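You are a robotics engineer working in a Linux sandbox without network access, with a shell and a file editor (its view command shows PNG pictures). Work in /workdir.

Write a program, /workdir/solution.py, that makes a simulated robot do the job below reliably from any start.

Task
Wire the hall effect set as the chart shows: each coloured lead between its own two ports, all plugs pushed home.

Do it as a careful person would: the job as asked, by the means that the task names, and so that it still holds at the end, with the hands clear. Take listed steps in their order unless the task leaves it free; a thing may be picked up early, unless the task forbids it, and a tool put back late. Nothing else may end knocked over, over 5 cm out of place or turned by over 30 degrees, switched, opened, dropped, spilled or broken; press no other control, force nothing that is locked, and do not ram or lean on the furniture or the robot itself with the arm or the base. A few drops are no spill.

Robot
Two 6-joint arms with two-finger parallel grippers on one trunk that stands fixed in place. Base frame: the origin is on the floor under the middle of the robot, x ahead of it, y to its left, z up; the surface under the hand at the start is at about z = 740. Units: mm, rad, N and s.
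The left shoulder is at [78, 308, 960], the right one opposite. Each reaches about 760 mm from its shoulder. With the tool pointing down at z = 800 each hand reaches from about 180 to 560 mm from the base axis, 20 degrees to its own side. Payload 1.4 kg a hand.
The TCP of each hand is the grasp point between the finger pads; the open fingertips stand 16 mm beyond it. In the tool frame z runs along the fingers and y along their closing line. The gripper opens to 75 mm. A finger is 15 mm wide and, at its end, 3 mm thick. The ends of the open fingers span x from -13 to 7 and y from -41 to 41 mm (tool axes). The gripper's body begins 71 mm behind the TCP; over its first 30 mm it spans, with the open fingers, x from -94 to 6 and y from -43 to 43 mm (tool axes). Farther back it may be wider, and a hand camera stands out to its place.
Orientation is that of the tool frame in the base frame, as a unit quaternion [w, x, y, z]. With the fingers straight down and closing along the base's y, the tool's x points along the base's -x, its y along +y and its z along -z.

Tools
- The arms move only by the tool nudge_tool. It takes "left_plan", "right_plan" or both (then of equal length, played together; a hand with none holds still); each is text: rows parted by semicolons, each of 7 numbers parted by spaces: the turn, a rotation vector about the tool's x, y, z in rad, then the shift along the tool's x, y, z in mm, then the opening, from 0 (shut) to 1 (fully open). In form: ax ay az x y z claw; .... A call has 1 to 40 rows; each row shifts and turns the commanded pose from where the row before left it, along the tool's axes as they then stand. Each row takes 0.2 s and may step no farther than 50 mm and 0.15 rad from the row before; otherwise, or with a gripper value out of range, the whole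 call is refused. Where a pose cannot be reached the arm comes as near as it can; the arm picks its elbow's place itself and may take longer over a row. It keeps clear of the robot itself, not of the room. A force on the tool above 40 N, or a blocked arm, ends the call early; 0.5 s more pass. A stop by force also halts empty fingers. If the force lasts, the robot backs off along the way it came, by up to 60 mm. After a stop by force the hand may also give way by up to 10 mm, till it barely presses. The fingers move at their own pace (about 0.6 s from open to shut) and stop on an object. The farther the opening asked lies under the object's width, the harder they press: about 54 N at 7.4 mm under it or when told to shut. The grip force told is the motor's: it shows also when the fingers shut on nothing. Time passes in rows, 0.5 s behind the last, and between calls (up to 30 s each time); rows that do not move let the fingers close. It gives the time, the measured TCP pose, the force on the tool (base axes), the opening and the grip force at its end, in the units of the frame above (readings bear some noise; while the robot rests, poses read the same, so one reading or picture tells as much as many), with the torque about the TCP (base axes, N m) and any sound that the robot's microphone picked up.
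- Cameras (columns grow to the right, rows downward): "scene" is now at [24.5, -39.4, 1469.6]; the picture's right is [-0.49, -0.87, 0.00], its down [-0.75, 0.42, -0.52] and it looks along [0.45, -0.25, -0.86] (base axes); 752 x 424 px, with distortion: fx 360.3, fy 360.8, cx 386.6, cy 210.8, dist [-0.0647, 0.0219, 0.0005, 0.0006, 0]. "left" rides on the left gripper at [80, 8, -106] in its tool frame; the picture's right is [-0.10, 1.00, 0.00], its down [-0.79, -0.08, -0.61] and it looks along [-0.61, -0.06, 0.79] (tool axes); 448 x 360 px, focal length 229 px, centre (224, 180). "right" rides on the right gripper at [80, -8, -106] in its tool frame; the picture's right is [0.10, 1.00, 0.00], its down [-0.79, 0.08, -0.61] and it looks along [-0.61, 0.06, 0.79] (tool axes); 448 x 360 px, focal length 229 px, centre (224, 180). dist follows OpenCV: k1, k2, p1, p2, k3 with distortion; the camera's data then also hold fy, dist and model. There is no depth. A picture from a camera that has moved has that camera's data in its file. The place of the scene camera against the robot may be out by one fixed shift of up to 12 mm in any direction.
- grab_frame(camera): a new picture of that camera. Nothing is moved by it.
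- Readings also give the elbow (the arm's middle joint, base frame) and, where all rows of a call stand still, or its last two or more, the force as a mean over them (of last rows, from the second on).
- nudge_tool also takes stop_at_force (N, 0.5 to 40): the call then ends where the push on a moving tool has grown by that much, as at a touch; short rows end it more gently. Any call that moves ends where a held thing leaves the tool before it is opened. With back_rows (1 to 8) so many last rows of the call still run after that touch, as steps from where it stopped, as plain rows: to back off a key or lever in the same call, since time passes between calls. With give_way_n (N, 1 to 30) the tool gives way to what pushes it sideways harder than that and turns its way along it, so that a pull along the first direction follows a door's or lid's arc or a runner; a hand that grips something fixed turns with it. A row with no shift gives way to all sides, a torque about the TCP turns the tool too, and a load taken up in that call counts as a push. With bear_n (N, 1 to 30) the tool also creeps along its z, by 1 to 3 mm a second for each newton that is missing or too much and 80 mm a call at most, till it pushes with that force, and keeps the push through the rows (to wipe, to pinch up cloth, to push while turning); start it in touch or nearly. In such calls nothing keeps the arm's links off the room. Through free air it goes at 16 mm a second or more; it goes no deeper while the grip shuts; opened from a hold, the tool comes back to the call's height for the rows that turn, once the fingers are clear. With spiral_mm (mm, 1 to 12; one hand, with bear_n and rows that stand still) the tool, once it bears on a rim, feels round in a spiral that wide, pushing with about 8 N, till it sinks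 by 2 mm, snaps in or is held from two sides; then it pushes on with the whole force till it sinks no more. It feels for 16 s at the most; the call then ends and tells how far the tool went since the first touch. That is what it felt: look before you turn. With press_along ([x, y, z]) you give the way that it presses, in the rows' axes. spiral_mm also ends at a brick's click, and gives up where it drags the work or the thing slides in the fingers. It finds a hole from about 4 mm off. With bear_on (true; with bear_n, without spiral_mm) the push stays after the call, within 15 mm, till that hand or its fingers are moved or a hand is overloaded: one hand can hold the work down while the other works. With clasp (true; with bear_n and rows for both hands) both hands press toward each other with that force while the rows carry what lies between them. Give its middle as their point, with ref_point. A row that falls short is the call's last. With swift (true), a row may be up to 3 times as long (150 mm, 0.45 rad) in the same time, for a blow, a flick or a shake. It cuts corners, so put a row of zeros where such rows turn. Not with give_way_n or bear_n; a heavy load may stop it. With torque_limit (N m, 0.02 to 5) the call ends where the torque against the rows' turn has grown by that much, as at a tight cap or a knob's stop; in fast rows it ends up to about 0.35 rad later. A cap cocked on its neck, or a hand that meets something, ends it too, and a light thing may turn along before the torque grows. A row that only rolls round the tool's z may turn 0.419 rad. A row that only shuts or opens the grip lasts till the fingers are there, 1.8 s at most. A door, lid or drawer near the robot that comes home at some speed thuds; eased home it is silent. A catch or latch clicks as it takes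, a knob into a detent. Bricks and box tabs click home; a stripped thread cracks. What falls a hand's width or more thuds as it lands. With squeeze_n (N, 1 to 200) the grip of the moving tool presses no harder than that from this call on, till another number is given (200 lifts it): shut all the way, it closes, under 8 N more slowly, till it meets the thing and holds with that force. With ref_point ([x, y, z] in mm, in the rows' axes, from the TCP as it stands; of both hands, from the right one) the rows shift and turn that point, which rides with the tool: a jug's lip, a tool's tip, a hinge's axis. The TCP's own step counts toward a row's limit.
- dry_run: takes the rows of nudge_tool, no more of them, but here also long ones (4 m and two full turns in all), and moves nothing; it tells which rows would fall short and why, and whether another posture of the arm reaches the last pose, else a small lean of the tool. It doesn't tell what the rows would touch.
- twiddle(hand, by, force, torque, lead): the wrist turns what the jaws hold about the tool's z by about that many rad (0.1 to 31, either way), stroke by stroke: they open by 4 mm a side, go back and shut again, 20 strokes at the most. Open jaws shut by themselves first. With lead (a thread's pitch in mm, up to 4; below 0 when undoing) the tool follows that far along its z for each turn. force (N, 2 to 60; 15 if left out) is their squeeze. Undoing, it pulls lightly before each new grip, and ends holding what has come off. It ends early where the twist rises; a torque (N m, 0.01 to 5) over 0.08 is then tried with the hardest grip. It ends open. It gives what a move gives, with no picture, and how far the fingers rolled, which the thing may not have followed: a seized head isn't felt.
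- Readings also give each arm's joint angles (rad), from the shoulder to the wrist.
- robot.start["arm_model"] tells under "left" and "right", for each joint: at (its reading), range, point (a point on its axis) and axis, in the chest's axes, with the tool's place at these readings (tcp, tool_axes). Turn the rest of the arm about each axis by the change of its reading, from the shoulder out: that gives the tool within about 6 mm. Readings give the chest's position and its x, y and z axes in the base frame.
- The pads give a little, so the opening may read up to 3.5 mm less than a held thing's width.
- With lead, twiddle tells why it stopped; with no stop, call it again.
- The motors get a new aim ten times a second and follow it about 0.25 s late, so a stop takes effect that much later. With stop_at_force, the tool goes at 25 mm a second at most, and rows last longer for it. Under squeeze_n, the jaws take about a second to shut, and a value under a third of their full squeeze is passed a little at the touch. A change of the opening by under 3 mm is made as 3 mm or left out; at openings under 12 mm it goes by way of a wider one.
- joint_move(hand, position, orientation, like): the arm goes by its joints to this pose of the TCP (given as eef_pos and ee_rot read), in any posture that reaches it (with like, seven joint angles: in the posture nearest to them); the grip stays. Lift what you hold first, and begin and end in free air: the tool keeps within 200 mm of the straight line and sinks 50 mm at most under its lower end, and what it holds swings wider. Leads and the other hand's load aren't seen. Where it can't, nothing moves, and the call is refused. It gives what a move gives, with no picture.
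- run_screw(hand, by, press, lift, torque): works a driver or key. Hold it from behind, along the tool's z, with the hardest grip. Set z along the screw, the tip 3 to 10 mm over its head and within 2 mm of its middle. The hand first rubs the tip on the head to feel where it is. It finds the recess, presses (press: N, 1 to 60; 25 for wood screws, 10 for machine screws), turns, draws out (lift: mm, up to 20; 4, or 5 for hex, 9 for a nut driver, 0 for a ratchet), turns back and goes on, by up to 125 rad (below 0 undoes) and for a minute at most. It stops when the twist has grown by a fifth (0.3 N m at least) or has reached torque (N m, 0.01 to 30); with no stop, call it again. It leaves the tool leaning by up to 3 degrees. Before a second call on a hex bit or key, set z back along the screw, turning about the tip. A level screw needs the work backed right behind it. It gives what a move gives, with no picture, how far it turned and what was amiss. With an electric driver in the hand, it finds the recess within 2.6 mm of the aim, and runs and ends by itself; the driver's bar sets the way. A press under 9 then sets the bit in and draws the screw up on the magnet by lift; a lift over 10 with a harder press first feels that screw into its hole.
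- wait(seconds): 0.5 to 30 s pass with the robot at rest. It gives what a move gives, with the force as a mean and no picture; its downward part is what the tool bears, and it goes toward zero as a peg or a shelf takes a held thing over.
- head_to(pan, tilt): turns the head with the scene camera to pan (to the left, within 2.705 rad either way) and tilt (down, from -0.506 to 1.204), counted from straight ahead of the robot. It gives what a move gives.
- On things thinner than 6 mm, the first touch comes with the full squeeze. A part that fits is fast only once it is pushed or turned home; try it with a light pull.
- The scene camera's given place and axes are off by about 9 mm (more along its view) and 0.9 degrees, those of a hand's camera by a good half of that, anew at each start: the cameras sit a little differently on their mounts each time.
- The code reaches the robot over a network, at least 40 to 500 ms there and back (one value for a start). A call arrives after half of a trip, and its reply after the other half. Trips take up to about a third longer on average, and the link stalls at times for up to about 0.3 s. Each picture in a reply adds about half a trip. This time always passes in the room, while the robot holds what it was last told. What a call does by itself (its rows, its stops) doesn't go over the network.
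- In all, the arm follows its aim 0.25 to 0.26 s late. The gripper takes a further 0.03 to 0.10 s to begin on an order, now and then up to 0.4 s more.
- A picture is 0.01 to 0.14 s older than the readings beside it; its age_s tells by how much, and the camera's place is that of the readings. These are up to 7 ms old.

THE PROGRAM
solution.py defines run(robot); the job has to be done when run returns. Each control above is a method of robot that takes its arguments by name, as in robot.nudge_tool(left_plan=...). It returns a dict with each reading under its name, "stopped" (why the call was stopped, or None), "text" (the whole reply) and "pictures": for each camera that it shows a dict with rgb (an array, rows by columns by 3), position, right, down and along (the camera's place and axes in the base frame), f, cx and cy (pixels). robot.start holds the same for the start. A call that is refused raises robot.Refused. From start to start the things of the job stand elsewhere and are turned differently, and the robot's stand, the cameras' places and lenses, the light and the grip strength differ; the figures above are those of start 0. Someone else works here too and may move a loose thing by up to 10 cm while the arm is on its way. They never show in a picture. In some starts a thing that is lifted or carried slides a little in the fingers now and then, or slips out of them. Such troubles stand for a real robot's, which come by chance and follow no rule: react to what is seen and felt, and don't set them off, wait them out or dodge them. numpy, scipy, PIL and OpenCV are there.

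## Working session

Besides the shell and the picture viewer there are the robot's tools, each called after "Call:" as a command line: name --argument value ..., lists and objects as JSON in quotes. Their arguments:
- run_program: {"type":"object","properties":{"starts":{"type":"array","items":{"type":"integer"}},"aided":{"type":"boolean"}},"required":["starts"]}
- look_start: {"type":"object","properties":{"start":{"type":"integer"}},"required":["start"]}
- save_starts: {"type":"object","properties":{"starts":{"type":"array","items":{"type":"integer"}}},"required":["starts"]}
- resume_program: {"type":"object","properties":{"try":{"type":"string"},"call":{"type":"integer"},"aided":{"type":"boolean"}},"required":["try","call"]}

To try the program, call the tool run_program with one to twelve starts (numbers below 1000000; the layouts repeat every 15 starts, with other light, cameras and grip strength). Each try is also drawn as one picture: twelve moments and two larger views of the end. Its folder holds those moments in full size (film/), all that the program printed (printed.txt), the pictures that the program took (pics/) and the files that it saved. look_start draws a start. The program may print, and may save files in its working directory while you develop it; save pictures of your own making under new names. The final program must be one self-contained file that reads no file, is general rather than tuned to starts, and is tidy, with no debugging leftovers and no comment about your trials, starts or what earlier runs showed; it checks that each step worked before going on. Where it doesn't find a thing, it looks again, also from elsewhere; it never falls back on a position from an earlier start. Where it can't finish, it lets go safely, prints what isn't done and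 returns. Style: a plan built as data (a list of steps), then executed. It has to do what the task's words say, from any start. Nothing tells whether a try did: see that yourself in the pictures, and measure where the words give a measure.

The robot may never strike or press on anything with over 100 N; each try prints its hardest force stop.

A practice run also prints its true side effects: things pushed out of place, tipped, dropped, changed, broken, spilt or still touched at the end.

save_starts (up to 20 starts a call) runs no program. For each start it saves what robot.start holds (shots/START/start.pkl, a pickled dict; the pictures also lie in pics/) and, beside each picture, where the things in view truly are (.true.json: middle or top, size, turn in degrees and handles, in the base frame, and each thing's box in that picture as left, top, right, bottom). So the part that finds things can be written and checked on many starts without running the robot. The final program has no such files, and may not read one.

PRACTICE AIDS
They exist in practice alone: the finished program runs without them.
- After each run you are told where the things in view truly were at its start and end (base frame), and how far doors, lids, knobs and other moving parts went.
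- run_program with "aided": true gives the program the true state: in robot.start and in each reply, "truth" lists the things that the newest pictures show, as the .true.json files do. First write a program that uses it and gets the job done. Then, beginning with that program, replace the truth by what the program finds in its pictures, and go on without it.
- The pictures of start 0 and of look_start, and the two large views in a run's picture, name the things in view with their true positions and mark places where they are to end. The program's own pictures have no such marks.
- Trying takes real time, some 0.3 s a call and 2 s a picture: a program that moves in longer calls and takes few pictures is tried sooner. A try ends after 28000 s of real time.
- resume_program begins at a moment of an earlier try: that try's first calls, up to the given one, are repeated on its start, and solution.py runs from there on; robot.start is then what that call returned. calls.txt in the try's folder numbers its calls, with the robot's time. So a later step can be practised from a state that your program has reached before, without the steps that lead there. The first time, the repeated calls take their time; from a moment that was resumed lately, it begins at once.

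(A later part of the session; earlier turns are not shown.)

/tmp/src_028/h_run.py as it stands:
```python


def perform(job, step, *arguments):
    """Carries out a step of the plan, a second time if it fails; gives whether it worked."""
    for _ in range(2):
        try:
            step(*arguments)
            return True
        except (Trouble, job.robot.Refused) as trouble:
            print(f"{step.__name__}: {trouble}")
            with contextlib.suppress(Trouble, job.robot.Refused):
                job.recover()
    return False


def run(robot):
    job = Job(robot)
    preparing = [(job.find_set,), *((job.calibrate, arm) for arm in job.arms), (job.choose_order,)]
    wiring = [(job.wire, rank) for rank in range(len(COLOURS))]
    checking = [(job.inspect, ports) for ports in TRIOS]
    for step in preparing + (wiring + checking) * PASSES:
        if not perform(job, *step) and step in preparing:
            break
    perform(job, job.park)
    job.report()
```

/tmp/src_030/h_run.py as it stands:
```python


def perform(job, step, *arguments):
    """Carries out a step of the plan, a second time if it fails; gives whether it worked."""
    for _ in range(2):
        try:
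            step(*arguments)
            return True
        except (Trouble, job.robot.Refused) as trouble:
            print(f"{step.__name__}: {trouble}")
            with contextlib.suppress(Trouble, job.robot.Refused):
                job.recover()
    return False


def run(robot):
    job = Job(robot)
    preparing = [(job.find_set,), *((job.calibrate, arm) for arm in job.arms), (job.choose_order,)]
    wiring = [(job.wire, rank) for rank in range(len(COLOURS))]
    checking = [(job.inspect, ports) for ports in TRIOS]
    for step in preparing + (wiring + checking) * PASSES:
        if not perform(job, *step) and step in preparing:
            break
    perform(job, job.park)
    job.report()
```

```bash
cd /workdir && cat src/e_arm.py
```

```text
# ---------------------------------------------------------------- the arms

JOINTS = [0, 1, 3, 4, 5, 6]                                            # places of the real joints in the readings
STIFFNESS = np.array([80e3, 80e3, 80e3, 10e3, 10e3, 10e3])             # N mm / rad
FRICTION_LAG = np.array([0.007, 0.026, 0.019, 0.026, 0.018, 0.016])    # first guess of what a joint trails by
JOINT_TOLERANCE = np.array([0.0008, 0.001, 0.001, 0.002, 0.002, 0.006])
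JOINT_MARGIN = np.array([0.1, 0.1, 0.1, 0.14, 0.14, 0.16])
STRAIGHT_ELBOW = 0.62                                                  # the elbow is kept more bent than this
ASTRAY = 8.0                                                           # more than friction keeps the tool off its goal
FULL_OPENING = 75.0
OFFSET, GAIN, PLAY, LOCAL, MOUNT, BENCH = (slice(k, k + 6) for k in range(0, 36, 6))
ERROR_SPREAD = np.r_[[0.025, 0.04, 0.04, 0.06, 0.06, 0.06], [0.025] * 6, [0.0015] * 6,
                     [0.002, 0.0015, 0.0015, 0.003, 0.003, 0.003],
                     [4, 4, 4, 0.007, 0.007, 0.007], [22, 18, 3, 0.001, 0.001, 0.018]]


class Trouble(Exception):
    """A step did not work out; the message says what was seen or felt."""


class Chain:
    """Kinematics of one arm in the base frame."""

    def __init__(self, model, chest):
        self.axes = np.array([unit(model["axis"][j]) for j in JOINTS])
        self.points = np.array([model["point"][j] for j in JOINTS]) + chest
        self.zero = np.array([model["at"][j] for j in JOINTS])
        u, _, vt = np.linalg.svd(np.array(model["tool_axes"]).T)
        self.tool = pose(np.array(model["tcp"]) + chest, u @ vt)
        self.low, self.high = np.array([model["range"][j] for j in JOINTS]).T

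    def frames(self, q):
        """Tool pose, joint axes and points on them."""
        rotation, shift = np.eye(3), np.zeros(3)
        axes, points = np.empty((6, 3)), np.empty((6, 3))
        for j in range(6):
            axes[j], points[j] = rotation @ self.axes[j], rotation @ self.points[j] + shift
            rotation = rotation @ turn(self.axes[j] * (q[j] - self.zero[j]))
            shift = points[j] - rotation @ self.points[j]
        return pose(shift, rotation) @ self.tool, axes, points

    def forward(self, q):
        return self.frames(q)[0]

    def jacobian(self, q):
        tool, axes, points = self.frames(q)
        return tool, np.vstack([np.cross(axes, tool[:3, 3] - points).T, axes.T])

    def solve(self, target, q):
        """Joint angles for a pose, in the posture of q; None where they would come near a limit."""
        q = np.array(q, float)
        for _ in range(18):
            tool, jacobian = self.jacobian(q)
            step = np.linalg.lstsq(jacobian, difference(target, tool), rcond=None)[0]
            size = np.abs(step).max()
            q += step * min(1.0, 0.5 / max(size, 1e-9))
            q[2] = max(q[2], STRAIGHT_ELBOW)
            if size < 1e-4:
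                return q if np.all((q > self.low + JOINT_MARGIN) & (q < self.high - JOINT_MARGIN)) else None
        return None


class Calibration:
    """A Kalman filter over what makes an arm's readings differ from where it is on the bench.

    Each joint has an offset, a gain error, some play, and a local error that fades as the arm travels.
    """

    def __init__(self, chain, camera, middle):
        self.chain, self.camera, self.middle = chain, camera, middle
        self.bench = np.eye(4)
        self.errors = np.zeros(len(ERROR_SPREAD))
        self.errors[PLAY] = 0.002
        self.doubt = np.diag(ERROR_SPREAD ** 2)

    def joints(self, errors, q, taken_up):
        return q + errors[OFFSET] + errors[LOCAL] + errors[GAIN] * (q - self.middle) - errors[PLAY] * taken_up

    def reading(self, joints, taken_up):
        errors = self.errors
        scaled = joints - errors[OFFSET] - errors[LOCAL] + errors[GAIN] * self.middle + errors[PLAY] * taken_up
        return scaled / (1 + errors[GAIN])

    def bench_pose(self, errors):
        return self.bench @ small_pose(errors[BENCH])

    def tool(self, errors, q, taken_up):
        return inverse(self.bench_pose(errors)) @ self.chain.forward(self.joints(errors, q, taken_up))

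    def mount(self, errors):
        return self.camera @ small_pose(errors[MOUNT])

    def travel(self, angle):
        kept = np.ones(len(self.errors))
        kept[LOCAL] = math.exp(-angle / 0.5)
        self.errors = self.errors * kept
        self.doubt = self.doubt * np.outer(kept, kept) + np.diag(ERROR_SPREAD ** 2 * (1 - kept ** 2))

    def spread(self, measure):
        """Standard deviations of a function of the errors."""
        root = np.linalg.cholesky(self.doubt)
        value = measure(self.errors)
        return np.linalg.norm([(measure(self.errors + 0.01 * column) - value) * 100 for column in root.T], axis=0)

    def learn(self, misfit, limit=5.0):
        """Takes in a measurement, given as its misfit in standard deviations, unless it belies what is known."""
        root = np.linalg.cholesky(self.doubt)
        fit = least_squares(lambda z: np.r_[z, misfit(self.errors + root @ z)], np.zeros(len(root)),
                            method="lm", max_nfev=400)
        count = len(fit.fun) - len(root)
        if 2 * fit.cost > limit ** 2 + 2 * count:
            return False
        self.errors = self.errors + root @ fit.x
        self.doubt = root @ np.linalg.inv(fit.jac.T @ fit.jac) @ root.T
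        return True


class Arm:
    """One arm, steered in the bench frame, with its errors and its friction made up for joint by joint."""

    def __init__(self, robot, side):
        self.robot, self.side, self.outward = robot, side, 1 if side == "left" else -1
        self.chain = Chain(robot.start["arm_model"][side], np.round(robot.start["chest position"]))
        self.sounds, self.stop, self.sockets, self.other = [], "", {}, None
        self.read(robot.start)
        self.command, self.opening = self.q.copy(), FULL_OPENING
        self.lag = {1: FRICTION_LAG.copy(), -1: -FRICTION_LAG}
        at_work = pose([430, self.outward * 170, 800], hand_rotation(0, 0.5))
        out_of_view = pose([230, self.outward * 480, 980], hand_rotation(self.outward * 0.6, 0))
        self.middle = self.chain.solve(at_work, [0.3, 0.4, 1.9, 0.4, 1.6, 0])
        self.parked = self.chain.solve(out_of_view, self.middle)
        camera = inverse(self.chain.forward(self.q)) @ camera_pose(robot.start["pictures"][side])
        self.calibration = Calibration(self.chain, camera, self.middle)

    # where the arm is

    def read(self, reply):
        """Takes in the readings; the tool's pose is read more finely than the joints, so it refines them."""
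        self.reply = reply
        self.sounds += [line for line in reply["text"].splitlines() if line.startswith("heard")]
        q = np.array(reply[self.side + "_joint angles"])[JOINTS]
        tool, jacobian = self.chain.jacobian(q)
        read = pose(reply[self.side + "_eef_pos"], from_quaternion(reply[self.side + "_ee_rot"]))
        weights = np.array([10, 10, 10, 1000, 1000, 1000.0])
        rows = np.vstack([jacobian * weights[:, None], np.eye(6) * 1200])
        self.q = q + np.linalg.lstsq(rows, np.r_[difference(read, tool) * weights, np.zeros(6)], rcond=None)[0]
        self.width = reply[self.side + "_grip_width"]

    @property
    def taken_up(self):
        """To which side each joint's play is taken up."""
        return np.clip((self.command - self.q) / FRICTION_LAG * 2, -1, 1)

    @property
    def joints(self):
        return self.calibration.joints(self.calibration.errors, self.q, self.taken_up)

    @property
    def tool(self):
        return self.calibration.tool(self.calibration.errors, self.q, self.taken_up)

    @property
    def mount(self):
        return self.calibration.mount(self.calibration.errors)

    @property
    def bench(self):
        return self.calibration.bench_pose(self.calibration.errors)

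    def solve(self, tool, near=None):
        return self.chain.solve(self.bench @ tool, self.middle if near is None else near)

    # commands

    def rows(self, commands, longest=1.0):
        """Rows of nudge_tool that lead the commanded pose through these joint angles."""
        rows, last = [], self.chain.forward(self.command)
        for command in commands:
            start, goal = last, self.chain.forward(command)
            step = difference(goal, start) / longest
            count = max(1, math.ceil(max(np.linalg.norm(step[:3]) / 48, np.linalg.norm(step[3:]) / 0.145)))
            for k in range(1, count + 1):
                following = between(start, goal, k / count)
                local = inverse(last) @ following
                numbers = [*turn_vector(local[:3, :3]), *local[:3, 3], self.opening / FULL_OPENING]
                rows.append(" ".join(f"{n:.6f}" for n in numbers))
                last = following
        return rows

    def play(self, commands):
        """Runs the commands; where the robot cuts them short, takes up its command anew and raises Trouble."""
        commands = [np.clip(c, self.chain.low + 0.005, self.chain.high - 0.005) for c in commands]
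        rows, before = self.rows(commands), self.q
        for first in range(0, len(rows), 40):
            self.read(self.robot.nudge_tool(**{self.side + "_plan": ";".join(rows[first:first + 40])}))
            lines = self.reply["text"].splitlines()
            self.stop = self.reply["stopped"] or next((line for line in lines if "out of reach" in line), "")
            if self.stop:
                self.hold_here()
                raise Trouble(f"{self.side} arm: {self.stop}")
        self.command = commands[-1]
        self.calibration.travel(np.linalg.norm(self.q - before))

    def has_heard(self, word):
        return any(word in sound for sound in self.sounds)

    def was_stopped_by(self, *causes):
        """Whether the robot named one of these causes when it cut the last move short."""
        return any(cause in self.stop for cause in causes)

    def hold_here(self):
        """Makes the pose where the arm is its commanded pose; the robot does the same to the other arm."""
        tool = self.chain.forward(self.q)
        self.command = self.q.copy()
        try:
            self.read(self.robot.joint_move(hand=self.side, position=[float(v) for v in tool[:3, 3]],
                                            orientation=to_quaternion(tool[:3, :3]),
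                                            like=self.reply[self.side + "_joint angles"]))
        except self.robot.Refused as refusal:
            print(f"{self.side} arm: {refusal}")
        self.other.read(self.reply)
        self.other.command = self.other.q.copy()

    def lead(self, path):
        """Commands that make the joints follow a path, each ahead of it by its lag, and the way each goes last."""
        commands, command, expected, ways = [], self.command.copy(), self.joints, np.zeros(6, int)
        for joints in path:
            moving = np.abs(joints - expected) > JOINT_TOLERANCE
            ways = np.where(moving, np.sign(joints - expected), ways)
            command = np.where(moving, self.command_for(joints, ways), command)
            expected = np.where(moving, joints, expected)
            commands.append(command)
        return commands, ways

    def command_for(self, joints, ways):
        return self.calibration.reading(joints, ways) + np.where(ways > 0, self.lag[1], self.lag[-1]) * np.abs(ways)

    def follow(self, path, rest=1):
        """Follows a path of joint angles; at rest, it goes again if it is astray, or else learns the lags anew."""
        before = self.q
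        commands, ways = self.lead(path)
        self.play(commands + commands[-1:] * rest)
        off = difference(self.chain.forward(self.joints), self.chain.forward(path[-1]))[:3]
        if rest and np.linalg.norm(off) > ASTRAY:
            self.hold_here()
            self.play(self.lead(self.timed([self.joints, path[-1]], 100.0))[0])
        elif rest:
            second_half = path[-1] - path[len(path) // 2]
            for way in (1, -1):
                seen = way * np.clip(way * (self.command - self.q), 0.3 * FRICTION_LAG, 2 * FRICTION_LAG)
                moved = (ways == way) & (way * (self.q - before) > 0.004) & (way * second_half >= 0)
                self.lag[way] = np.where(moved, 0.4 * self.lag[way] + 0.6 * seen, self.lag[way])

    def route(self, waypoints, start=None):
        """Joint angles along straight lines through waypoints (poses or joint angles); None if one is out of reach."""
        path = [self.joints if start is None else start]
        for waypoint in waypoints:
            first, last = path[-1], waypoint if waypoint.ndim == 1 else self.solve(waypoint)
            if last is None:
                return None
            ends = self.chain.forward(first), self.chain.forward(last)
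            count = math.ceil(np.linalg.norm(difference(*ends)[:3]) / 70)
            for share in np.arange(1, count) / max(count, 1):
                plain = first + (last - first) * share
                on_line = pose(between(*ends, share)[:3, 3], self.chain.forward(plain)[:3, :3])
                straight = self.chain.solve(on_line, plain)
                path.append(plain if straight is None or np.abs(straight - plain).max() > 0.6 else straight)
            path.append(last)

    def timed(self, path, speed):
        """A path cut into rows, eased in and out; speed is the top speed in mm a second."""
        tools = [self.chain.forward(joints) for joints in path]
        steps = [difference(b, a) for a, b in zip(tools, tools[1:])]
        lengths = np.r_[0, np.cumsum([max(np.linalg.norm(s[:3]), 330 * np.linalg.norm(s[3:]), 1e-6) for s in steps])]
        count = math.ceil(lengths[-1] / (speed * 0.2)) + 2
        pace = np.minimum(np.minimum(np.arange(1, count + 1) / 2, np.arange(count, 0, -1) / 3), 1)
        along = np.cumsum(pace) / pace.sum() * lengths[-1]
        return np.stack([np.interp(along, lengths, angles) for angles in np.transpose(path)], axis=1)

    def move(self, *waypoints, speed=220.0, rest=1):
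        path = self.route(waypoints)
        if path is None:
            raise Trouble(f"{self.side} arm cannot reach {np.round(waypoints[-1][:3, 3])}")
        self.follow(self.timed(path, speed), rest)

    def can_move(self, *waypoints):
        """Whether the waypoints are in reach, with the arm clear of the robot itself."""
        path = self.route(waypoints)
        if path is None:
            return False
        stride = math.ceil(len(path) / 30)
        rows = self.rows([self.calibration.reading(joints, 0) for joints in [*path[1::stride], path[-1]]], 20)
        return "fall short" not in self.robot.dry_run(**{self.side + "_plan": ";".join(rows)})["text"]

    def press(self, tools, way, force, point):
        """Goes through poses against a contact at a point of the tool, pushing with force N along way."""
        way, joints, ways, commands = self.bench[:3, :3] @ way, self.joints, self.taken_up, []
        for tool in tools:
            last, joints = joints, self.solve(tool, joints)
            if joints is None:
                raise Trouble(f"{self.side} arm is at the end of its reach")
            frame, jacobian = self.chain.jacobian(joints)
            motion = np.linalg.solve(jacobian, np.r_[way, 0, 0, 0]) + (joints - last if commands else 0)
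            ways = np.where(np.abs(motion) > 2e-4, np.sign(motion), ways)
            load = jacobian.T @ np.r_[way, np.cross(frame[:3, :3] @ point, way)] * force / STIFFNESS
            commands.append(self.command_for(joints, ways) + load)
        self.play(commands * 2 if len(commands) == 1 else commands)

    def relax(self):
        """Eases off any push."""
        self.play([self.command + (self.q - self.command) * share for share in (0.4, 0.75, 1.0)])

    def grip(self, opening):
        """Works the fingers; a jolt as they meet something halts them, so then they are told again."""
        self.opening = opening
        try:
            self.play([self.command] * 2)
        except Trouble:
            self.play([self.command] * 2)

    def learn_table(self, q, taken_up):
        """Refines the calibration by readings at which the fingertips stood on the table."""
        calibration = self.calibration
        calibration.learn(lambda errors: apply(calibration.tool(errors, q, taken_up), BETWEEN_TIPS)[2:] / 1.2, 3.0)

    # looking

    def look(self, open_ports, empty=True):
        """A picture of the hand's camera in the bench frame and where the hand hides it; refines the calibration."""
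        view = View(self.robot.grab_frame(camera=self.side)["pictures"][self.side], self.mount)
        if empty:
            self.learn_fingertips(view)
        hidden = hand_mask(view.moved(self.mount), self.width)
        self.sockets = self.learn_sockets(view, hidden, open_ports)
        return view.moved(self.camera(self.calibration.errors)), hidden

    def camera(self, errors):
        return self.calibration.tool(errors, self.q, self.taken_up) @ self.calibration.mount(errors)

    def learn_fingertips(self, view):
        """Refines the camera's pose on the tool by the fingertips in its picture."""
        def expected(errors, points):
            return view.moved(self.calibration.mount(errors)).project(points)

        spread = self.calibration.spread(lambda errors: expected(errors, FINGER_TIP)).max()
        tips = find_fingertips(view, self.width, int(min(4 + 3 * spread, 22)))
        points, pixels = np.array([on_finger(FINGER_TIP, self.width, way) for way in tips]), list(tips.values())
        if tips:
            self.calibration.learn(lambda errors: (expected(errors, points) - pixels).ravel() / 0.7)

    def learn_sockets(self, view, hidden, open_ports):
        """Refines the calibration by the open sockets in a picture; gives the pixels of those that it has used."""
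        calibration = self.calibration
        view = view.moved(self.camera(calibration.errors))
        ahead = view.frame[:3, 3] * [0, 1, 0] + UP * PORT_HEIGHT
        doubt = 0.015 + 3.5 * calibration.spread(lambda errors: unit(apply(inverse(self.camera(errors)), ahead))).max()
        steps = int(calibration.spread(lambda errors: self.camera(errors)[:1, 3])[0] / 7)
        sockets = max((find_sockets(view.moved(shifted(view.frame, AHEAD * 17 * step)), hidden, open_ports, doubt)
                       for step in sorted(range(-steps, steps + 1), key=abs)), key=len)
        ports, pixels = list(sockets), list(sockets.values())

        def misfit(errors):
            return (view.moved(self.camera(errors)).project(PORTS[ports]) - pixels).ravel() / 0.6

        if doubt < 0.12:
            enough = len(ports) >= (1 if doubt < 0.06 else 2)
        else:
            enough = len(ports) >= 4 and len(set(ON_STAGE[ports])) == 2
        return sockets if enough and calibration.learn(misfit) else {}
```

```bash
cd /workdir && cat src/c_bench.py && cat tq.py
```

```text
# ---------------------------------------------------------------- the set in pictures

# The bench frame has its origin on the table under the middle of the three boxes' fronts; x points into the boxes.
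TABLE_HEIGHT, BOX_HEIGHT, BOX_DEPTH, ROW_END, PORT_HEIGHT = 740.0, 70.0, 100.0, 325.0, 35.0
MAT_END, MAT_FRONT = 425.0, -335.0
PORT_NAMES = ["GUARD", "OUT+", "OUT-", "SHIELD", "1", "2", "3", "4", "PROBE", "HI", "LO", "FIELD"]
PORTS = grid([0], [290, 245, 200, 112.5, 67.5, 22.5, -22.5, -67.5, -112.5, -200, -245, -290], [PORT_HEIGHT])
ON_STAGE = np.abs(PORTS[:, 1]) < 150          # light rings on the dark stage; the others are dark on cream
AHEAD, LEFT, UP = np.eye(3)


def level_pose(x, y, z, yaw):
    return pose([x, y, z], turn([0, 0, yaw]))


def box_probes():
    """Points on and around the three boxes, and how light each should look."""
    stage, sides = np.arange(-140, 141, 20.0), np.r_[np.arange(170, 321, 15.0), np.arange(-320, -169, 15.0)]
    patches = [(grid([5, 50, 95], stage[np.abs(stage) > 45], [BOX_HEIGHT]), -0.8),
               (grid([0], stage, [6, 20]), -1.0),
               (grid([5, 13, 55], sides, [BOX_HEIGHT]), 1.2),
               (grid([25, 45, 75, 95], [-320, -170, 170, 320], [BOX_HEIGHT]), 1.2),
               (grid([0], sides, [8, 20, 64]), 0.2),
               (grid([-7], stage, [0]), -0.1),
               (grid([106], sides, [BOX_HEIGHT]), 0.0),
               (grid([5, 25, 45, 75, 95], [-330, 330], [BOX_HEIGHT]), 0.0),
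               (grid([25, 45, 75], [-160, -150, 150, 160], [BOX_HEIGHT]), -0.3)]
    lights = np.concatenate([[light] * len(points) for points, light in patches])
    return np.vstack([points for points, _ in patches]), lights


def find_bench(view, near=None):
    """The bench frame in the frame of a scene picture, and how well the boxes fit there (1 at best)."""
    probes, lights = box_probes()
    lights = unit(lights - lights.mean())
    steps = np.linspace(-1, 1, 5)
    tries = grid(np.arange(400, 701, 20.0), np.arange(-260, 261, 20.0), np.arange(-0.3, 0.31, 0.075))
    if near is not None:
        tries = np.r_[near[:2, 3], math.atan2(near[1, 0], near[0, 0])] + grid(steps * 20, steps * 20, steps * 0.03)
    for blur, span in ((5, 14.0), (3, 6.0), (1.7, 2.5), (1.3, 1.0), (1.3, 0.0)):
        origins = np.c_[tries[:, :2], [TABLE_HEIGHT] * len(tries)]
        points = probes @ yaw_rotations(tries[:, 2]).transpose(0, 2, 1) + origins[:, None]
        values = sample(cv2.GaussianBlur(view.grey, (0, 0), blur), view.project(points), view.grey.mean())
        scores = values @ lights / (values.std(axis=1) * math.sqrt(len(lights)) + 30)
        x, y, yaw = tries[scores.argmax()]
        tries = grid(x + steps * span, y + steps * span, yaw + steps * span / 250)
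    return level_pose(x, y, TABLE_HEIGHT, yaw), scores.max()


def socket_pattern(on_stage, scale):
    """How a socket looks at so many cells a millimetre, and the cells that count."""
    steps = np.arange(-int(10.5 * scale), int(10.5 * scale) + 1) / scale
    radius = np.hypot(*np.meshgrid(steps, steps))
    ring, hole = (1 / (1 + np.exp((radius - size) / 0.45)) for size in (7.0, 2.5))
    return ring - hole if on_stage else -ring, radius < 10


def socket_candidates(view):
    """Pixels that look like sockets, each with whether it is of the stage's kind."""
    face = plane_grid(UP * PORT_HEIGHT, -LEFT, -UP, np.arange(-400, 400.0), np.arange(-75, 75.0))
    pixels = view.project(face)
    image = sample(view.grey, pixels)
    found = []
    for on_stage in (False, True):
        score = correlate(image, *socket_pattern(on_stage, 1), grain=4.0)
        found += [(pixels[row, column], on_stage) for row, column in peaks(score, 0.7, 9)[:14]]
    return found


def locate_socket(view, pixel, on_stage, hidden):
    """The exact pixel of a socket near a pixel, or None where it is not seen whole."""
    steps = np.arange(-42, 43) / 3
    middle = view.on_plane(pixel, np.zeros(3), AHEAD)
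    pixels = view.project(plane_grid(middle, -LEFT, -UP, steps, steps))
    rim = pixels[18:67:4, 18:67:4]
    if not view.sees(rim).all() or sample(hidden, rim, 1.0).mean() > 0.04:
        return None
    score = correlate(sample(view.grey, pixels), *socket_pattern(on_stage, 3), grain=4.0)[33:52, 33:52]
    row, column = np.unravel_index(score.argmax(), score.shape)
    down, right = (np.array([row, column]) + peak_offset(score, row, column) - 9) / 3
    return view.project(middle - UP * down - LEFT * right) if score.max() > 0.82 else None


def find_sockets(view, hidden, ports, doubt):
    """Pixels of those of the ports that a hand's picture shows, if its camera is turned by up to doubt rad."""
    found = socket_candidates(view)
    if not found or not ports:
        return {}
    eye, ports = view.frame[:3, 3], np.array(ports)
    seen = view.rays(np.array([pixel for pixel, _ in found]))
    seen /= np.linalg.norm(seen, axis=1, keepdims=True)
    distance = np.linalg.norm(PORTS[ports] - eye, axis=1)
    wanted = (PORTS[ports] - eye) / distance[:, None]
    alike = np.array([[on_stage == ON_STAGE[port] for port in ports] for _, on_stage in found])
    pairs = np.argwhere(alike & (np.linalg.norm(seen[:, None] - wanted, axis=2) < doubt))
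    best, matches, twist = 0.0, [], np.eye(3)
    for (a, i), (b, j) in itertools.combinations_with_replacement(pairs.tolist(), 2):
        if (a == b) != (i == j):
            continue
        u, _, vt = np.linalg.svd(wanted[[i, j]].T @ seen[[a, b]] + 1e-3 * np.eye(3))
        rotation = u @ np.diag([1, 1, np.linalg.det(u @ vt)]) @ vt
        misses = np.where(alike, np.linalg.norm((seen @ rotation.T)[:, None] - wanted, axis=2) * distance, 99)
        near = np.flatnonzero(misses.min(axis=0) < 4 + 30 * doubt)
        score = np.sum(1 - misses.min(axis=0)[near] / 25) - 0.8 * (np.linalg.norm(turn_vector(rotation)) / doubt) ** 2
        if score > best:
            best, matches, twist = score, [(ports[k], found[misses[:, k].argmin()][0]) for k in near], rotation
    turned = view.moved(pose(eye, twist @ view.frame[:3, :3]))
    exact = {int(port): locate_socket(turned, pixel, ON_STAGE[port], hidden) for port, pixel in matches}
    return {port: pixel for port, pixel in exact.items() if pixel is not None}


# A finger as convex parts; each point is tool x, distance out from the pad, tool z.
FINGER_TIP = np.array([6.0, 1.2, 16.0])
BETWEEN_TIPS = FINGER_TIP * [1, 0, 1]
FINGER_WAIST = np.array([[-29, 0, -12], [-29, 6, -12], [6, 0, -12], [6, 7, -12.0]])
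FINGER_END = np.vstack([[[6, 0, 16], [6, 2.4, 16], [-5, 0, 16], [-5, 2.4, 16]], FINGER_WAIST])
FINGER_ROOT = np.vstack([FINGER_WAIST, [[7, 24, -53], [6, 25, -64], [6, 0, -64], [-66, 0, -64]]])
PALM = grid([-94.0, 6], [-43.0, 43], [-101.0, -62])


def on_finger(points, opening, way):
    """Points of the finger model in the tool frame; way is 1 or -1, the finger's side."""
    return (points + LEFT * opening / 2) * [1, way, 1]


def outline_mask(view, parts, scale=1, corner=(0, 0), size=None):
    """Where convex parts cover the picture, or a window of it drawn scale times as fine."""
    mask = np.zeros(size or view.grey.shape, np.uint8)
    for points in parts:
        pixels = np.clip((view.project(points) - corner + 0.5) * scale - 0.5, -5e3, 5e3)
        cv2.fillConvexPoly(mask, cv2.convexHull(np.round(pixels * 16).astype(np.int32)), 1, shift=4)
    return mask.astype(np.float32)


def hand_mask(view, opening):
    """Where the gripper hides the picture; the view's frame is the camera's pose on the tool."""
    fingers = [on_finger(part, opening, way) for part in (FINGER_END, FINGER_ROOT) for way in (-1, 1)]
    return outline_mask(view, fingers + [PALM])


def find_fingertips(view, opening, reach):
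    """Pixels of the fingertips that stand out clearly; the view's frame is the camera's pose on the tool."""
    tips = {}
    for way in (-1, 1):
        expected = view.project(on_finger(FINGER_TIP, opening, way))
        column, row = np.round(expected).astype(int)
        shape = outline_mask(view, [on_finger(FINGER_END, opening, way)], 4, (column - 9, row - 5), (80, 76))
        shape = cv2.GaussianBlur(cv2.resize(shape, (19, 20), interpolation=cv2.INTER_AREA), (0, 0), 0.6)
        window = np.log(view.grey[row - 5 - reach:row + 15 + reach, column - 9 - reach:column + 10 + reach] + 25)
        score = cv2.matchTemplate(window, -shape, cv2.TM_CCOEFF_NORMED)
        down, right = np.unravel_index(score.argmax(), score.shape)
        if score.max() > 0.9 and 0 < min(down, right) and max(down, right) < 2 * reach:
            tips[way] = expected + (np.array([down, right]) + peak_offset(score, down, right) - reach)[::-1]
    return tips
from pv import *
run=sys.argv[1]; v,B=scene(run,5); print('bench',B[:3,3],math.atan2(B[1,0],B[0,0]))
ims=[]
for n in sys.argv[2:]:
    h=View(picture(run,n,'left')); h=h.moved(inverse(B)@h.frame); print(n,h.frame[:3,3])
    face = plane_grid(UP * PORT_HEIGHT, -LEFT, -UP, np.arange(-400, 400.0), np.arange(-75, 75.0))
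    pixels=h.project(face); image=sample(h.grey,pixels); ims.append(cv2.resize(bgr(np.dstack([image]*3)),None,fx=2,fy=2))
    for on_stage in (False,True):
        score=correlate(image,*socket_pattern(on_stage,1),grain=4.0)
        print(on_stage,[(int(400-c),int(75-r),round(float(score[r,c]),2)) for r,c in peaks(score,0.55,9)[:10]])
mont(ims,1,'v/a.png')
```

```bash
cd /workdir && sed -n 1,260p src/g_job.py
```

```text
# ---------------------------------------------------------------- the job

HEAD_TILT = 0.92
CARRY_HEIGHT = 85.0                           # of the tool over the table
SEATING_FORCES, PULLING_FORCES = (14, 17, 20, 22, 24), (7, 9, 12, 15, 18, 21)
WIGGLE, WIDE_WIGGLE = (0.028, 0.028), (0.1, 0.03)      # up and down, and to the sides
GIVE = 0.33                                   # mm by which the readings run ahead of the pin for each newton
SAG = 0.0009                                  # rad by which the pin dips for each newton
SAFE_RISK = 4.5                               # of pinching another cord along with a plug
DOUBTFUL_GAP, OPEN_GAP = 0.8, 2.4             # by which a plug is seen to stand out beyond its neighbours
TRIES_FOR_PORT, TRIES_TO_STOW, TRIES_FOR_LEAD, TRIES_IN_ALL = 7, 2, 14, 80
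PATIENCE = 6                                  # setbacks with a lead's second end after which the first is unplugged
TRIOS = [range(first, first + 3) for first in range(0, len(PORTS), 3)]       # ports that are inspected together

# Depths and heights of a pin on its way to a port: over any cord that lies in front of it, and under such a cord.
PIN_WAYS = (((-26, 25), (-12, 25), (-7, 0)), ((-26, -17), (-9, -17), (-7, 0)))


class Job:
    """The steps of the wiring, and what is known between them."""

    def __init__(self, robot):
        self.robot = robot
        self.arms = [Arm(robot, side) for side in ("left", "right")]
        self.arms[0].other, self.arms[1].other = self.arms[::-1]
        self.bench = self.chart = self.head = self.seen = None
        self.pan, self.order, self.tries = 0.0, list(COLOURS), 0
        self.grip = self.held = None          # the grip at work, and the pose in the tool frame of what it holds
        self.filled = set()                   # ports whose plug has snapped in
        self.standing = set()                 # ports in which a plug may stand short of home
        self.bumped = set()                   # ports at which the hand itself, not the plug, may have borne the push
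        self.inspected = set()                # ports that were looked at since a lead was last handled
        self.freed = set()                    # leads that were lifted clear of the others
        self.stowed = []                      # leads that were laid aside until their turn
        self.jams = []                        # ports in which a plug has jammed
        self.unplugged = []                   # leads that were taken out of the way of such ports
        self.mishaps = []                     # pieces at which a grip has failed
        self.laid = []                        # places where plugs were laid
        self.setbacks = dict.fromkeys(COLOURS, 0)        # failures with each lead's second end

    @property
    def arm(self):
        return self.grip.arm

    @property
    def wired(self):
        """The leads with both plugs home."""
        return [colour for colour in COLOURS if not self.open_ports(colour)]

    @property
    def loops(self):
        """The pairs of ports between which a cord lies over the table."""
        return [self.chart[colour] for colour in self.wired]

    def open_ports(self, colour=None):
        return [port for port in (self.chart[colour] if colour else range(len(PORTS))) if port not in self.filled]

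    def colour_of(self, port):
        return next(colour for colour in COLOURS if port in self.chart[colour])

    def anchors(self, colour):
        """Where a lead's cord leaves those of its plugs that are home."""
        return [PORTS[port] + AHEAD * (BOOT_END - SLEEVE_END) for port in self.chart[colour] if port in self.filled]

    # looking at the bench

    def park(self):
        """Takes the empty hands up and out of the scene camera's view."""
        for arm in self.arms:
            if np.abs(arm.joints - arm.parked).max() > 0.25:
                low = self.bench is not None and arm.tool[2, 3] < 130
                up = [shifted(arm.tool, UP * (130 - arm.tool[2, 3]) - AHEAD * 20)] if low else []
                arm.move(*(up if arm.route(up) is not None else []), arm.parked, speed=235, rest=0)

    def scene_views(self):
        """Pictures of the bench in its frame: first the usual one, then with the head turned elsewhere."""
        self.park()
        is_seen = False
        for pan, tilt in ((0, 0), (0.3, 0.05), (-0.3, 0.05), (0, -0.15), (0, 0.2)):
            wanted = [self.pan + pan, HEAD_TILT + tilt]
            if self.head != wanted:
                self.robot.head_to(pan=wanted[0], tilt=wanted[1])
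                self.head = wanted
            view = View(self.robot.grab_frame(camera="scene")["pictures"]["scene"])
            bench, fit = find_bench(view, self.bench)
            if fit > (0.8 if self.bench is None else 0.6):
                is_seen = True
                yield view.moved(inverse(bench) @ view.frame), bench
        if not is_seen:
            raise Trouble("the three boxes are not seen")

    def find_set(self):
        """Finds the boxes and reads the chart."""
        for view, bench in self.scene_views():
            self.chart = read_chart(view)
            if self.chart:
                self.bench, self.pan = bench, math.atan2(bench[1, 3], bench[0, 3])
                for arm in self.arms:
                    arm.calibration.bench = bench
                return
        raise Trouble("the chart is not seen clearly")

    def calibrate(self, arm):
        """Looks at the sockets from poses like those of the work, until the arm knows where it is."""
        self.park()
        arm.calibration.errors[BENCH] = arm.other.calibration.errors[BENCH]
        out, good, way_in = arm.outward, 0, UP * 60
        for number in range(12):
            back, inner = max(-170, 365 - arm.bench[0, 3]), out * 20 - arm.bench[1, 3]
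            x, y, z, yaw, tilt, roll, opening = [
                (back, out * 156, 110, 0, 0.8, 0, 75), (back + 30, inner + out * 40, 80, -out * 0.3, 0.7, 0, 75),
                (back, inner, 65, out * 0.5, 0.45, 0, 24), (-80, inner + out * 20, 65, 0, 0.5, out * 0.4, 12),
                (-80, out * 270, 65, 0, 0.55, 0, 24), (back, out * 300, 65, -out * 0.6, 0.45, 0, 24)][number % 6]
            tool = pose([x, y, z], turn([-roll, 0, 0]) @ hand_rotation(yaw, tilt))
            if number >= 6 and good >= 4:
                return
            if (good or z > 70) and arm.can_move(shifted(tool, way_in), tool):
                arm.opening = opening
                arm.move(shifted(tool, way_in), tool)
                arm.look(self.open_ports())
                good, way_in = good + (len(arm.sockets) >= 3), UP * 0
        if good < 3:
            raise Trouble(f"the {arm.side} hand's camera does not find the sockets")

    def failures(self, piece):
        """How often a grip has failed at a piece."""
        return sum(other.colour == piece.colour and np.linalg.norm(other.position - piece.position) < 20
                   for other in self.mishaps)

    def survey(self, colour):
        """The pieces by which a lead can be taken; looks also from elsewhere while none of its plugs is seen."""
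        plugs, surveys = [], []
        for view, _ in self.scene_views():
            surveys.append(Survey(view))
            plugs = sorted(surveys[-1].plugs(colour), key=lambda plug: 0.12 * self.failures(plug) - plug.score)
            if plugs:
                break
        self.seen, plugs = surveys[-1 if plugs else 0], plugs[:len(self.open_ports(colour))]
        return plugs + self.seen.cords(colour, plugs, self.anchors(colour))

    # choosing

    def grips(self, pieces):
        """All ways to take one of the pieces, the best first."""
        found = []
        for piece, arm, backward in itertools.product(pieces, self.arms, (False, True)):
            for tilt in CORD_TILTS if piece.lead else PLUG_TILTS:
                grip = Grip(arm, piece, tilt, backward)
                if grip.is_possible(self.filled):
                    grip.risk = copy.copy(grip).avoid(self.seen.view, self.seen.shares, 3.0) + 5 * self.failures(piece)
                    grip.cost += grip.risk + 8 * max(0.7 - piece.score, 0)
                    if piece.colour not in self.freed and not self.anchors(piece.colour):
                        grip.cost += 1.5 * min(covering(piece.position, self.loops), 2)
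                    found.append(grip)
        return sorted(found, key=lambda grip: grip.cost)

    def deliveries(self, grips, ports):
        """Pairs of a grip and a port that its arm can take the plug to, the best first."""
        found = []
        for grip, port in itertools.product(grips, ports):
            reach = None if grip.backward or grip.piece.lead else roll_for(grip.arm, grip.held(), port)
            if reach:
                distance = np.linalg.norm(PORTS[port] - grip.piece.position)
                found.append((grip.cost + reach[1] + distance / 150, grip, port))
        return [(grip, port) for _, grip, port in sorted(found, key=lambda option: option[0])]

    def places(self, colour, port, allowed, loops):
        """Free places outside these loops, the best first, from which an arm could take a plug to a port."""
        distance = np.mean([arm.bench[0, 3] for arm in self.arms])
        nearest = max(365 - distance, MAT_FRONT + 70)
        options = grid(np.arange(nearest, -104, 15.0), np.arange(-360, 361, 15.0), [0, -0.45, 0.45, -1, 1])
        points = np.c_[options[:, :2], [SLEEVE_RADIUS] * len(options)]
        ahead, partner = yaw_rotations(options[:, 2])[:, :, 0], sum(self.chart[colour]) - port
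        crowding = sum(self.seen.crowding(colour, points + ahead * along) * weight
                       for along, weight in ((-22, 10), (-6, 22), (12, 10)))
        tried = sum(0.6 * (np.linalg.norm(points - place.position, axis=1) < 35)
                    for place in self.laid if place.colour == colour)
        costs = (crowding + np.linalg.norm(points - PORTS[port], axis=1) / 200 + np.abs(options[:, 2])
                 + 2 * ~uncrossed(points.T, PORTS[partner], port, partner) + 4 * covering(points, loops)
                 + np.maximum(395 - distance - options[:, 0], 0) / 40 + np.maximum(options[:, 0] + 135, 0) / 30 + tried)
        takers = [(arm, tilt) for arm in self.arms for tilt in (0.5, 0.6)
                  if roll_for(arm, Grip(arm, Plug(colour, points[0], 0), tilt).held(), port)]

        def is_in_easy_reach(place, arm, tilt):
            farther = place.at(place.position - LEFT * arm.outward * 30 + AHEAD * 10)
            return Grip(arm, farther, tilt).is_possible(self.filled)

        for k in np.argsort(costs)[:len(costs) // 2]:
            place = Plug(colour, points[k], options[k, 2])
            if allowed(place) and any(is_in_easy_reach(place, arm, tilt) for arm, tilt in takers):
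                yield place

    def settings_down(self, grip, port, loops=()):
        """The grip as it would stand with its plug laid at one free place or another, the best first.

        A cord that is held too near its plugged end for any of them is taken toward them as far as it goes.
        """
        piece, anchors = grip.piece, self.anchors(grip.piece.colour)

        def at(place):
            laid = piece.laid(place)
            return grip.moved_to(laid.at(tethered(laid.position, laid, anchors)))

        def allowed(place, short):
            down = at(place)
            return (np.linalg.norm((down.piece.plug().position - place.position)[:2]) < short
                    and np.linalg.norm(down.piece.position - piece.position) > 25 and down.is_possible(self.filled))

        for short in (15, 300) if piece.lead else (1,):
            yield from map(at, self.places(piece.colour, port, lambda place: allowed(place, short), loops))

    def plan_lift(self, grip, ports, loops=()):
        """Actions that lift a lead clear by one plug, lay the other in reach, and deliver or set down the first.

        With loops, both plugs are laid outside them.
        """
        colour, arm = grip.piece.colour, grip.arm
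        port = None if loops else next((port for _, port in self.deliveries([grip], ports)), None)
        if port is None:
            port, other = sorted(ports, key=lambda p: -arm.outward * PORTS[p, 1])
            downs = itertools.islice(self.settings_down(grip, port, loops), 0, 30, 6)
            ends = [(down.piece.position, (self.set_down, down)) for down in downs]
        else:
            other = next(p for p in ports if p != port)
            ends = [(PORTS[port], (self.insert, port))]
        for end, last in ends:
            def allowed(place):
                offset = apply(inverse(place.frame), end)
                return (abs(offset[1]) > 70 and np.linalg.norm(offset) < 280 and abs(place.yaw) < 0.5
                        and all(arm.solve(tool) is not None for tool in laying_path(grip, place, end)))

            for tail in itertools.islice(self.places(colour, other, allowed, loops), 0, 40, 4):
                path = laying_path(grip, tail, end)
                if arm.can_move(*path):
                    return [(self.lift_out, path), last]
        return []

    def plan_shift(self, grip, ports):
        """Actions that bring a plug, once it or its cord is held, to where it can be taken to its port."""
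        port = min(ports, key=lambda port: np.linalg.norm(PORTS[port] - grip.piece.position))
        for down in itertools.islice(self.settings_down(grip, port), 0, 16, 4):
            if grip.arm.can_move(down.tool(120), down.tool()):
                return [(self.draw_out if grip.piece.lead else self.set_down, down)]
        return []

    def ways_for_first_end(self, grips, ports):
        """Grips for a loose lead with what would follow, the best first; a far or tangled lead is lifted clear."""
        colour, direct = self.colour_of(ports[0]), self.deliveries(grips, ports)
        safe = [(grip, port) for grip, port in direct if grip.risk < SAFE_RISK]
        both = [(first, port) for first, port in safe
                if any(uncrossed(first.piece.position, second.piece.position, port, partner)
                       and uncrossed(PORTS[port], second.piece.position, port, partner) for second, partner in safe)]
        far = any(np.linalg.norm(PORTS[port] - grip.piece.position) > 260 for grip, port in both[:1])
        tangled = far or self.seen.touches(colour, filter(self.anchors, COLOURS))
        at_once = (both or safe) if colour in self.freed else ([] if tangled else both)
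        yield from ((grip, [(self.insert, port)]) for grip, port in at_once[:6])
        ranked = sorted(grips, key=lambda grip: grip.cost - 1.5 * (grip in dict(direct)))[:16]
        lifters = [grip for grip in ranked if not grip.piece.lead and grip.cost < ranked[0].cost + 4]
```

```bash
cd /workdir && cat src/h_run.py && cat b.sh && cat dev/m1.py && cat lib.py && ls -d runs/* 2>/dev/null | tail -3; ls | head -100
```

```text
# ---------------------------------------------------------------- the plan

PASSES = 4
Step = collections.namedtuple("Step", "name action arguments is_vital", defaults=((), False))


def make_plan(job):
    """The job as a list of steps. Wiring and inspecting are repeated; they do nothing where all is well."""
    plan = [Step("find the set and read its chart", job.find_set, is_vital=True)]
    plan += [Step(f"calibrate the {arm.side} arm", job.calibrate, (arm,), is_vital=True) for arm in job.arms]
    for _ in range(PASSES):
        for rank in range(len(COLOURS)):
            plan += [Step(f"choose lead {rank + 1}", job.choose_lead, (rank,)),
                     Step(f"wire lead {rank + 1}", job.wire, (rank,))]
        plan += [Step(f"inspect the plugs from port {PORT_NAMES[trio[0]]} on", job.inspect, (trio,)) for trio in TRIOS]
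    return plan


def perform(job, step):
    """Carries out a step, and if it fails, lets go safely and tries once more; gives whether it worked."""
    for _ in range(2):
        try:
            step.action(*step.arguments)
            return True
        except Exception as trouble:
            print(f"Could not {step.name}: {trouble!r}")
            with contextlib.suppress(Trouble, job.robot.Refused):
                job.recover()
    return False


def run(robot):
    job = Job(robot)
    for step in make_plan(job):
        if not perform(job, step) and step.is_vital:
            break
    perform(job, Step("take the hands clear", job.park))
    job.report()
#!/bin/bash
cd /workdir; cat src/*.py dev/harness.py dev/$1.py > solution.py; python3 -m py_compile solution.py && echo built
import traceback
_run = run
def run(robot):
    robot = Spy(robot)
    try:
        _run(robot)
        end = f'FILLED {len(robot.job.filled)} time {robot.time:.0f} calls {robot.calls}'
    except Exception as e:
        print(traceback.format_exc()); end = 'CRASH ' + repr(e)[:150]
    finally: save(robot)
    print(' ' * 2600)
    print(end)
import glob,pickle,json,sys,os
for _f in sorted(glob.glob('/workdir/src/*.py')): exec(compile(open(_f).read(),_f,'exec'))
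from mont import mont
np.set_printoptions(suppress=True,linewidth=200,precision=2)
def bgr(a): return np.clip(a[:,:,::-1],0,255).astype(np.uint8).copy()
from logs import load
runs/057_start193
runs/057_start194
runs/057_start195
__pycache__
an1.py
an10.py
an11.py
an12.py
an13.py
an14.py
an15.py
an16.py
an17.py
an18.pkl
an18.py
an19.py
an2.py
an20.py
an21.py
an22.py
an23.py
an23_025.pkl
an23_028.pkl
an23_030.pkl
an23_034.pkl
an24.py
an25.py
an26.py
an27.py
an28.py
an29.py
an3.py
an30.py
an31.py
an32.py
an4.py
an5.py
an6.py
an7.py
an8.py
an9.py
b.sh
ba.py
ba2.py
ba3.py
ba4.py
ba5.py
ba6.py
br.sh
cam.py
cmp.py
common.py
dev
ed.py
ends.py
gaps_025.pkl
gd.py
ge.py
ge2.pkl
ge2.py
ge3.py
green.py
gv.py
gw.py
hand.py
hk.py
hp.py
keep
kin.py
lib.py
logs.py
mkheld.py
mkheld2.py
mkstates.py
mont.py
off.py
pics
pl.py
pv.py
replay.py
runs
same.py
sc.py
sc2.py
shots
sm.sh
sm2.sh
solution.py
src
start0
states
t1.py
t2.py
t3.py
t4.py
t5.py
tc.py
tf.py
tg.py
th0.py
th1.py
th2.py
```

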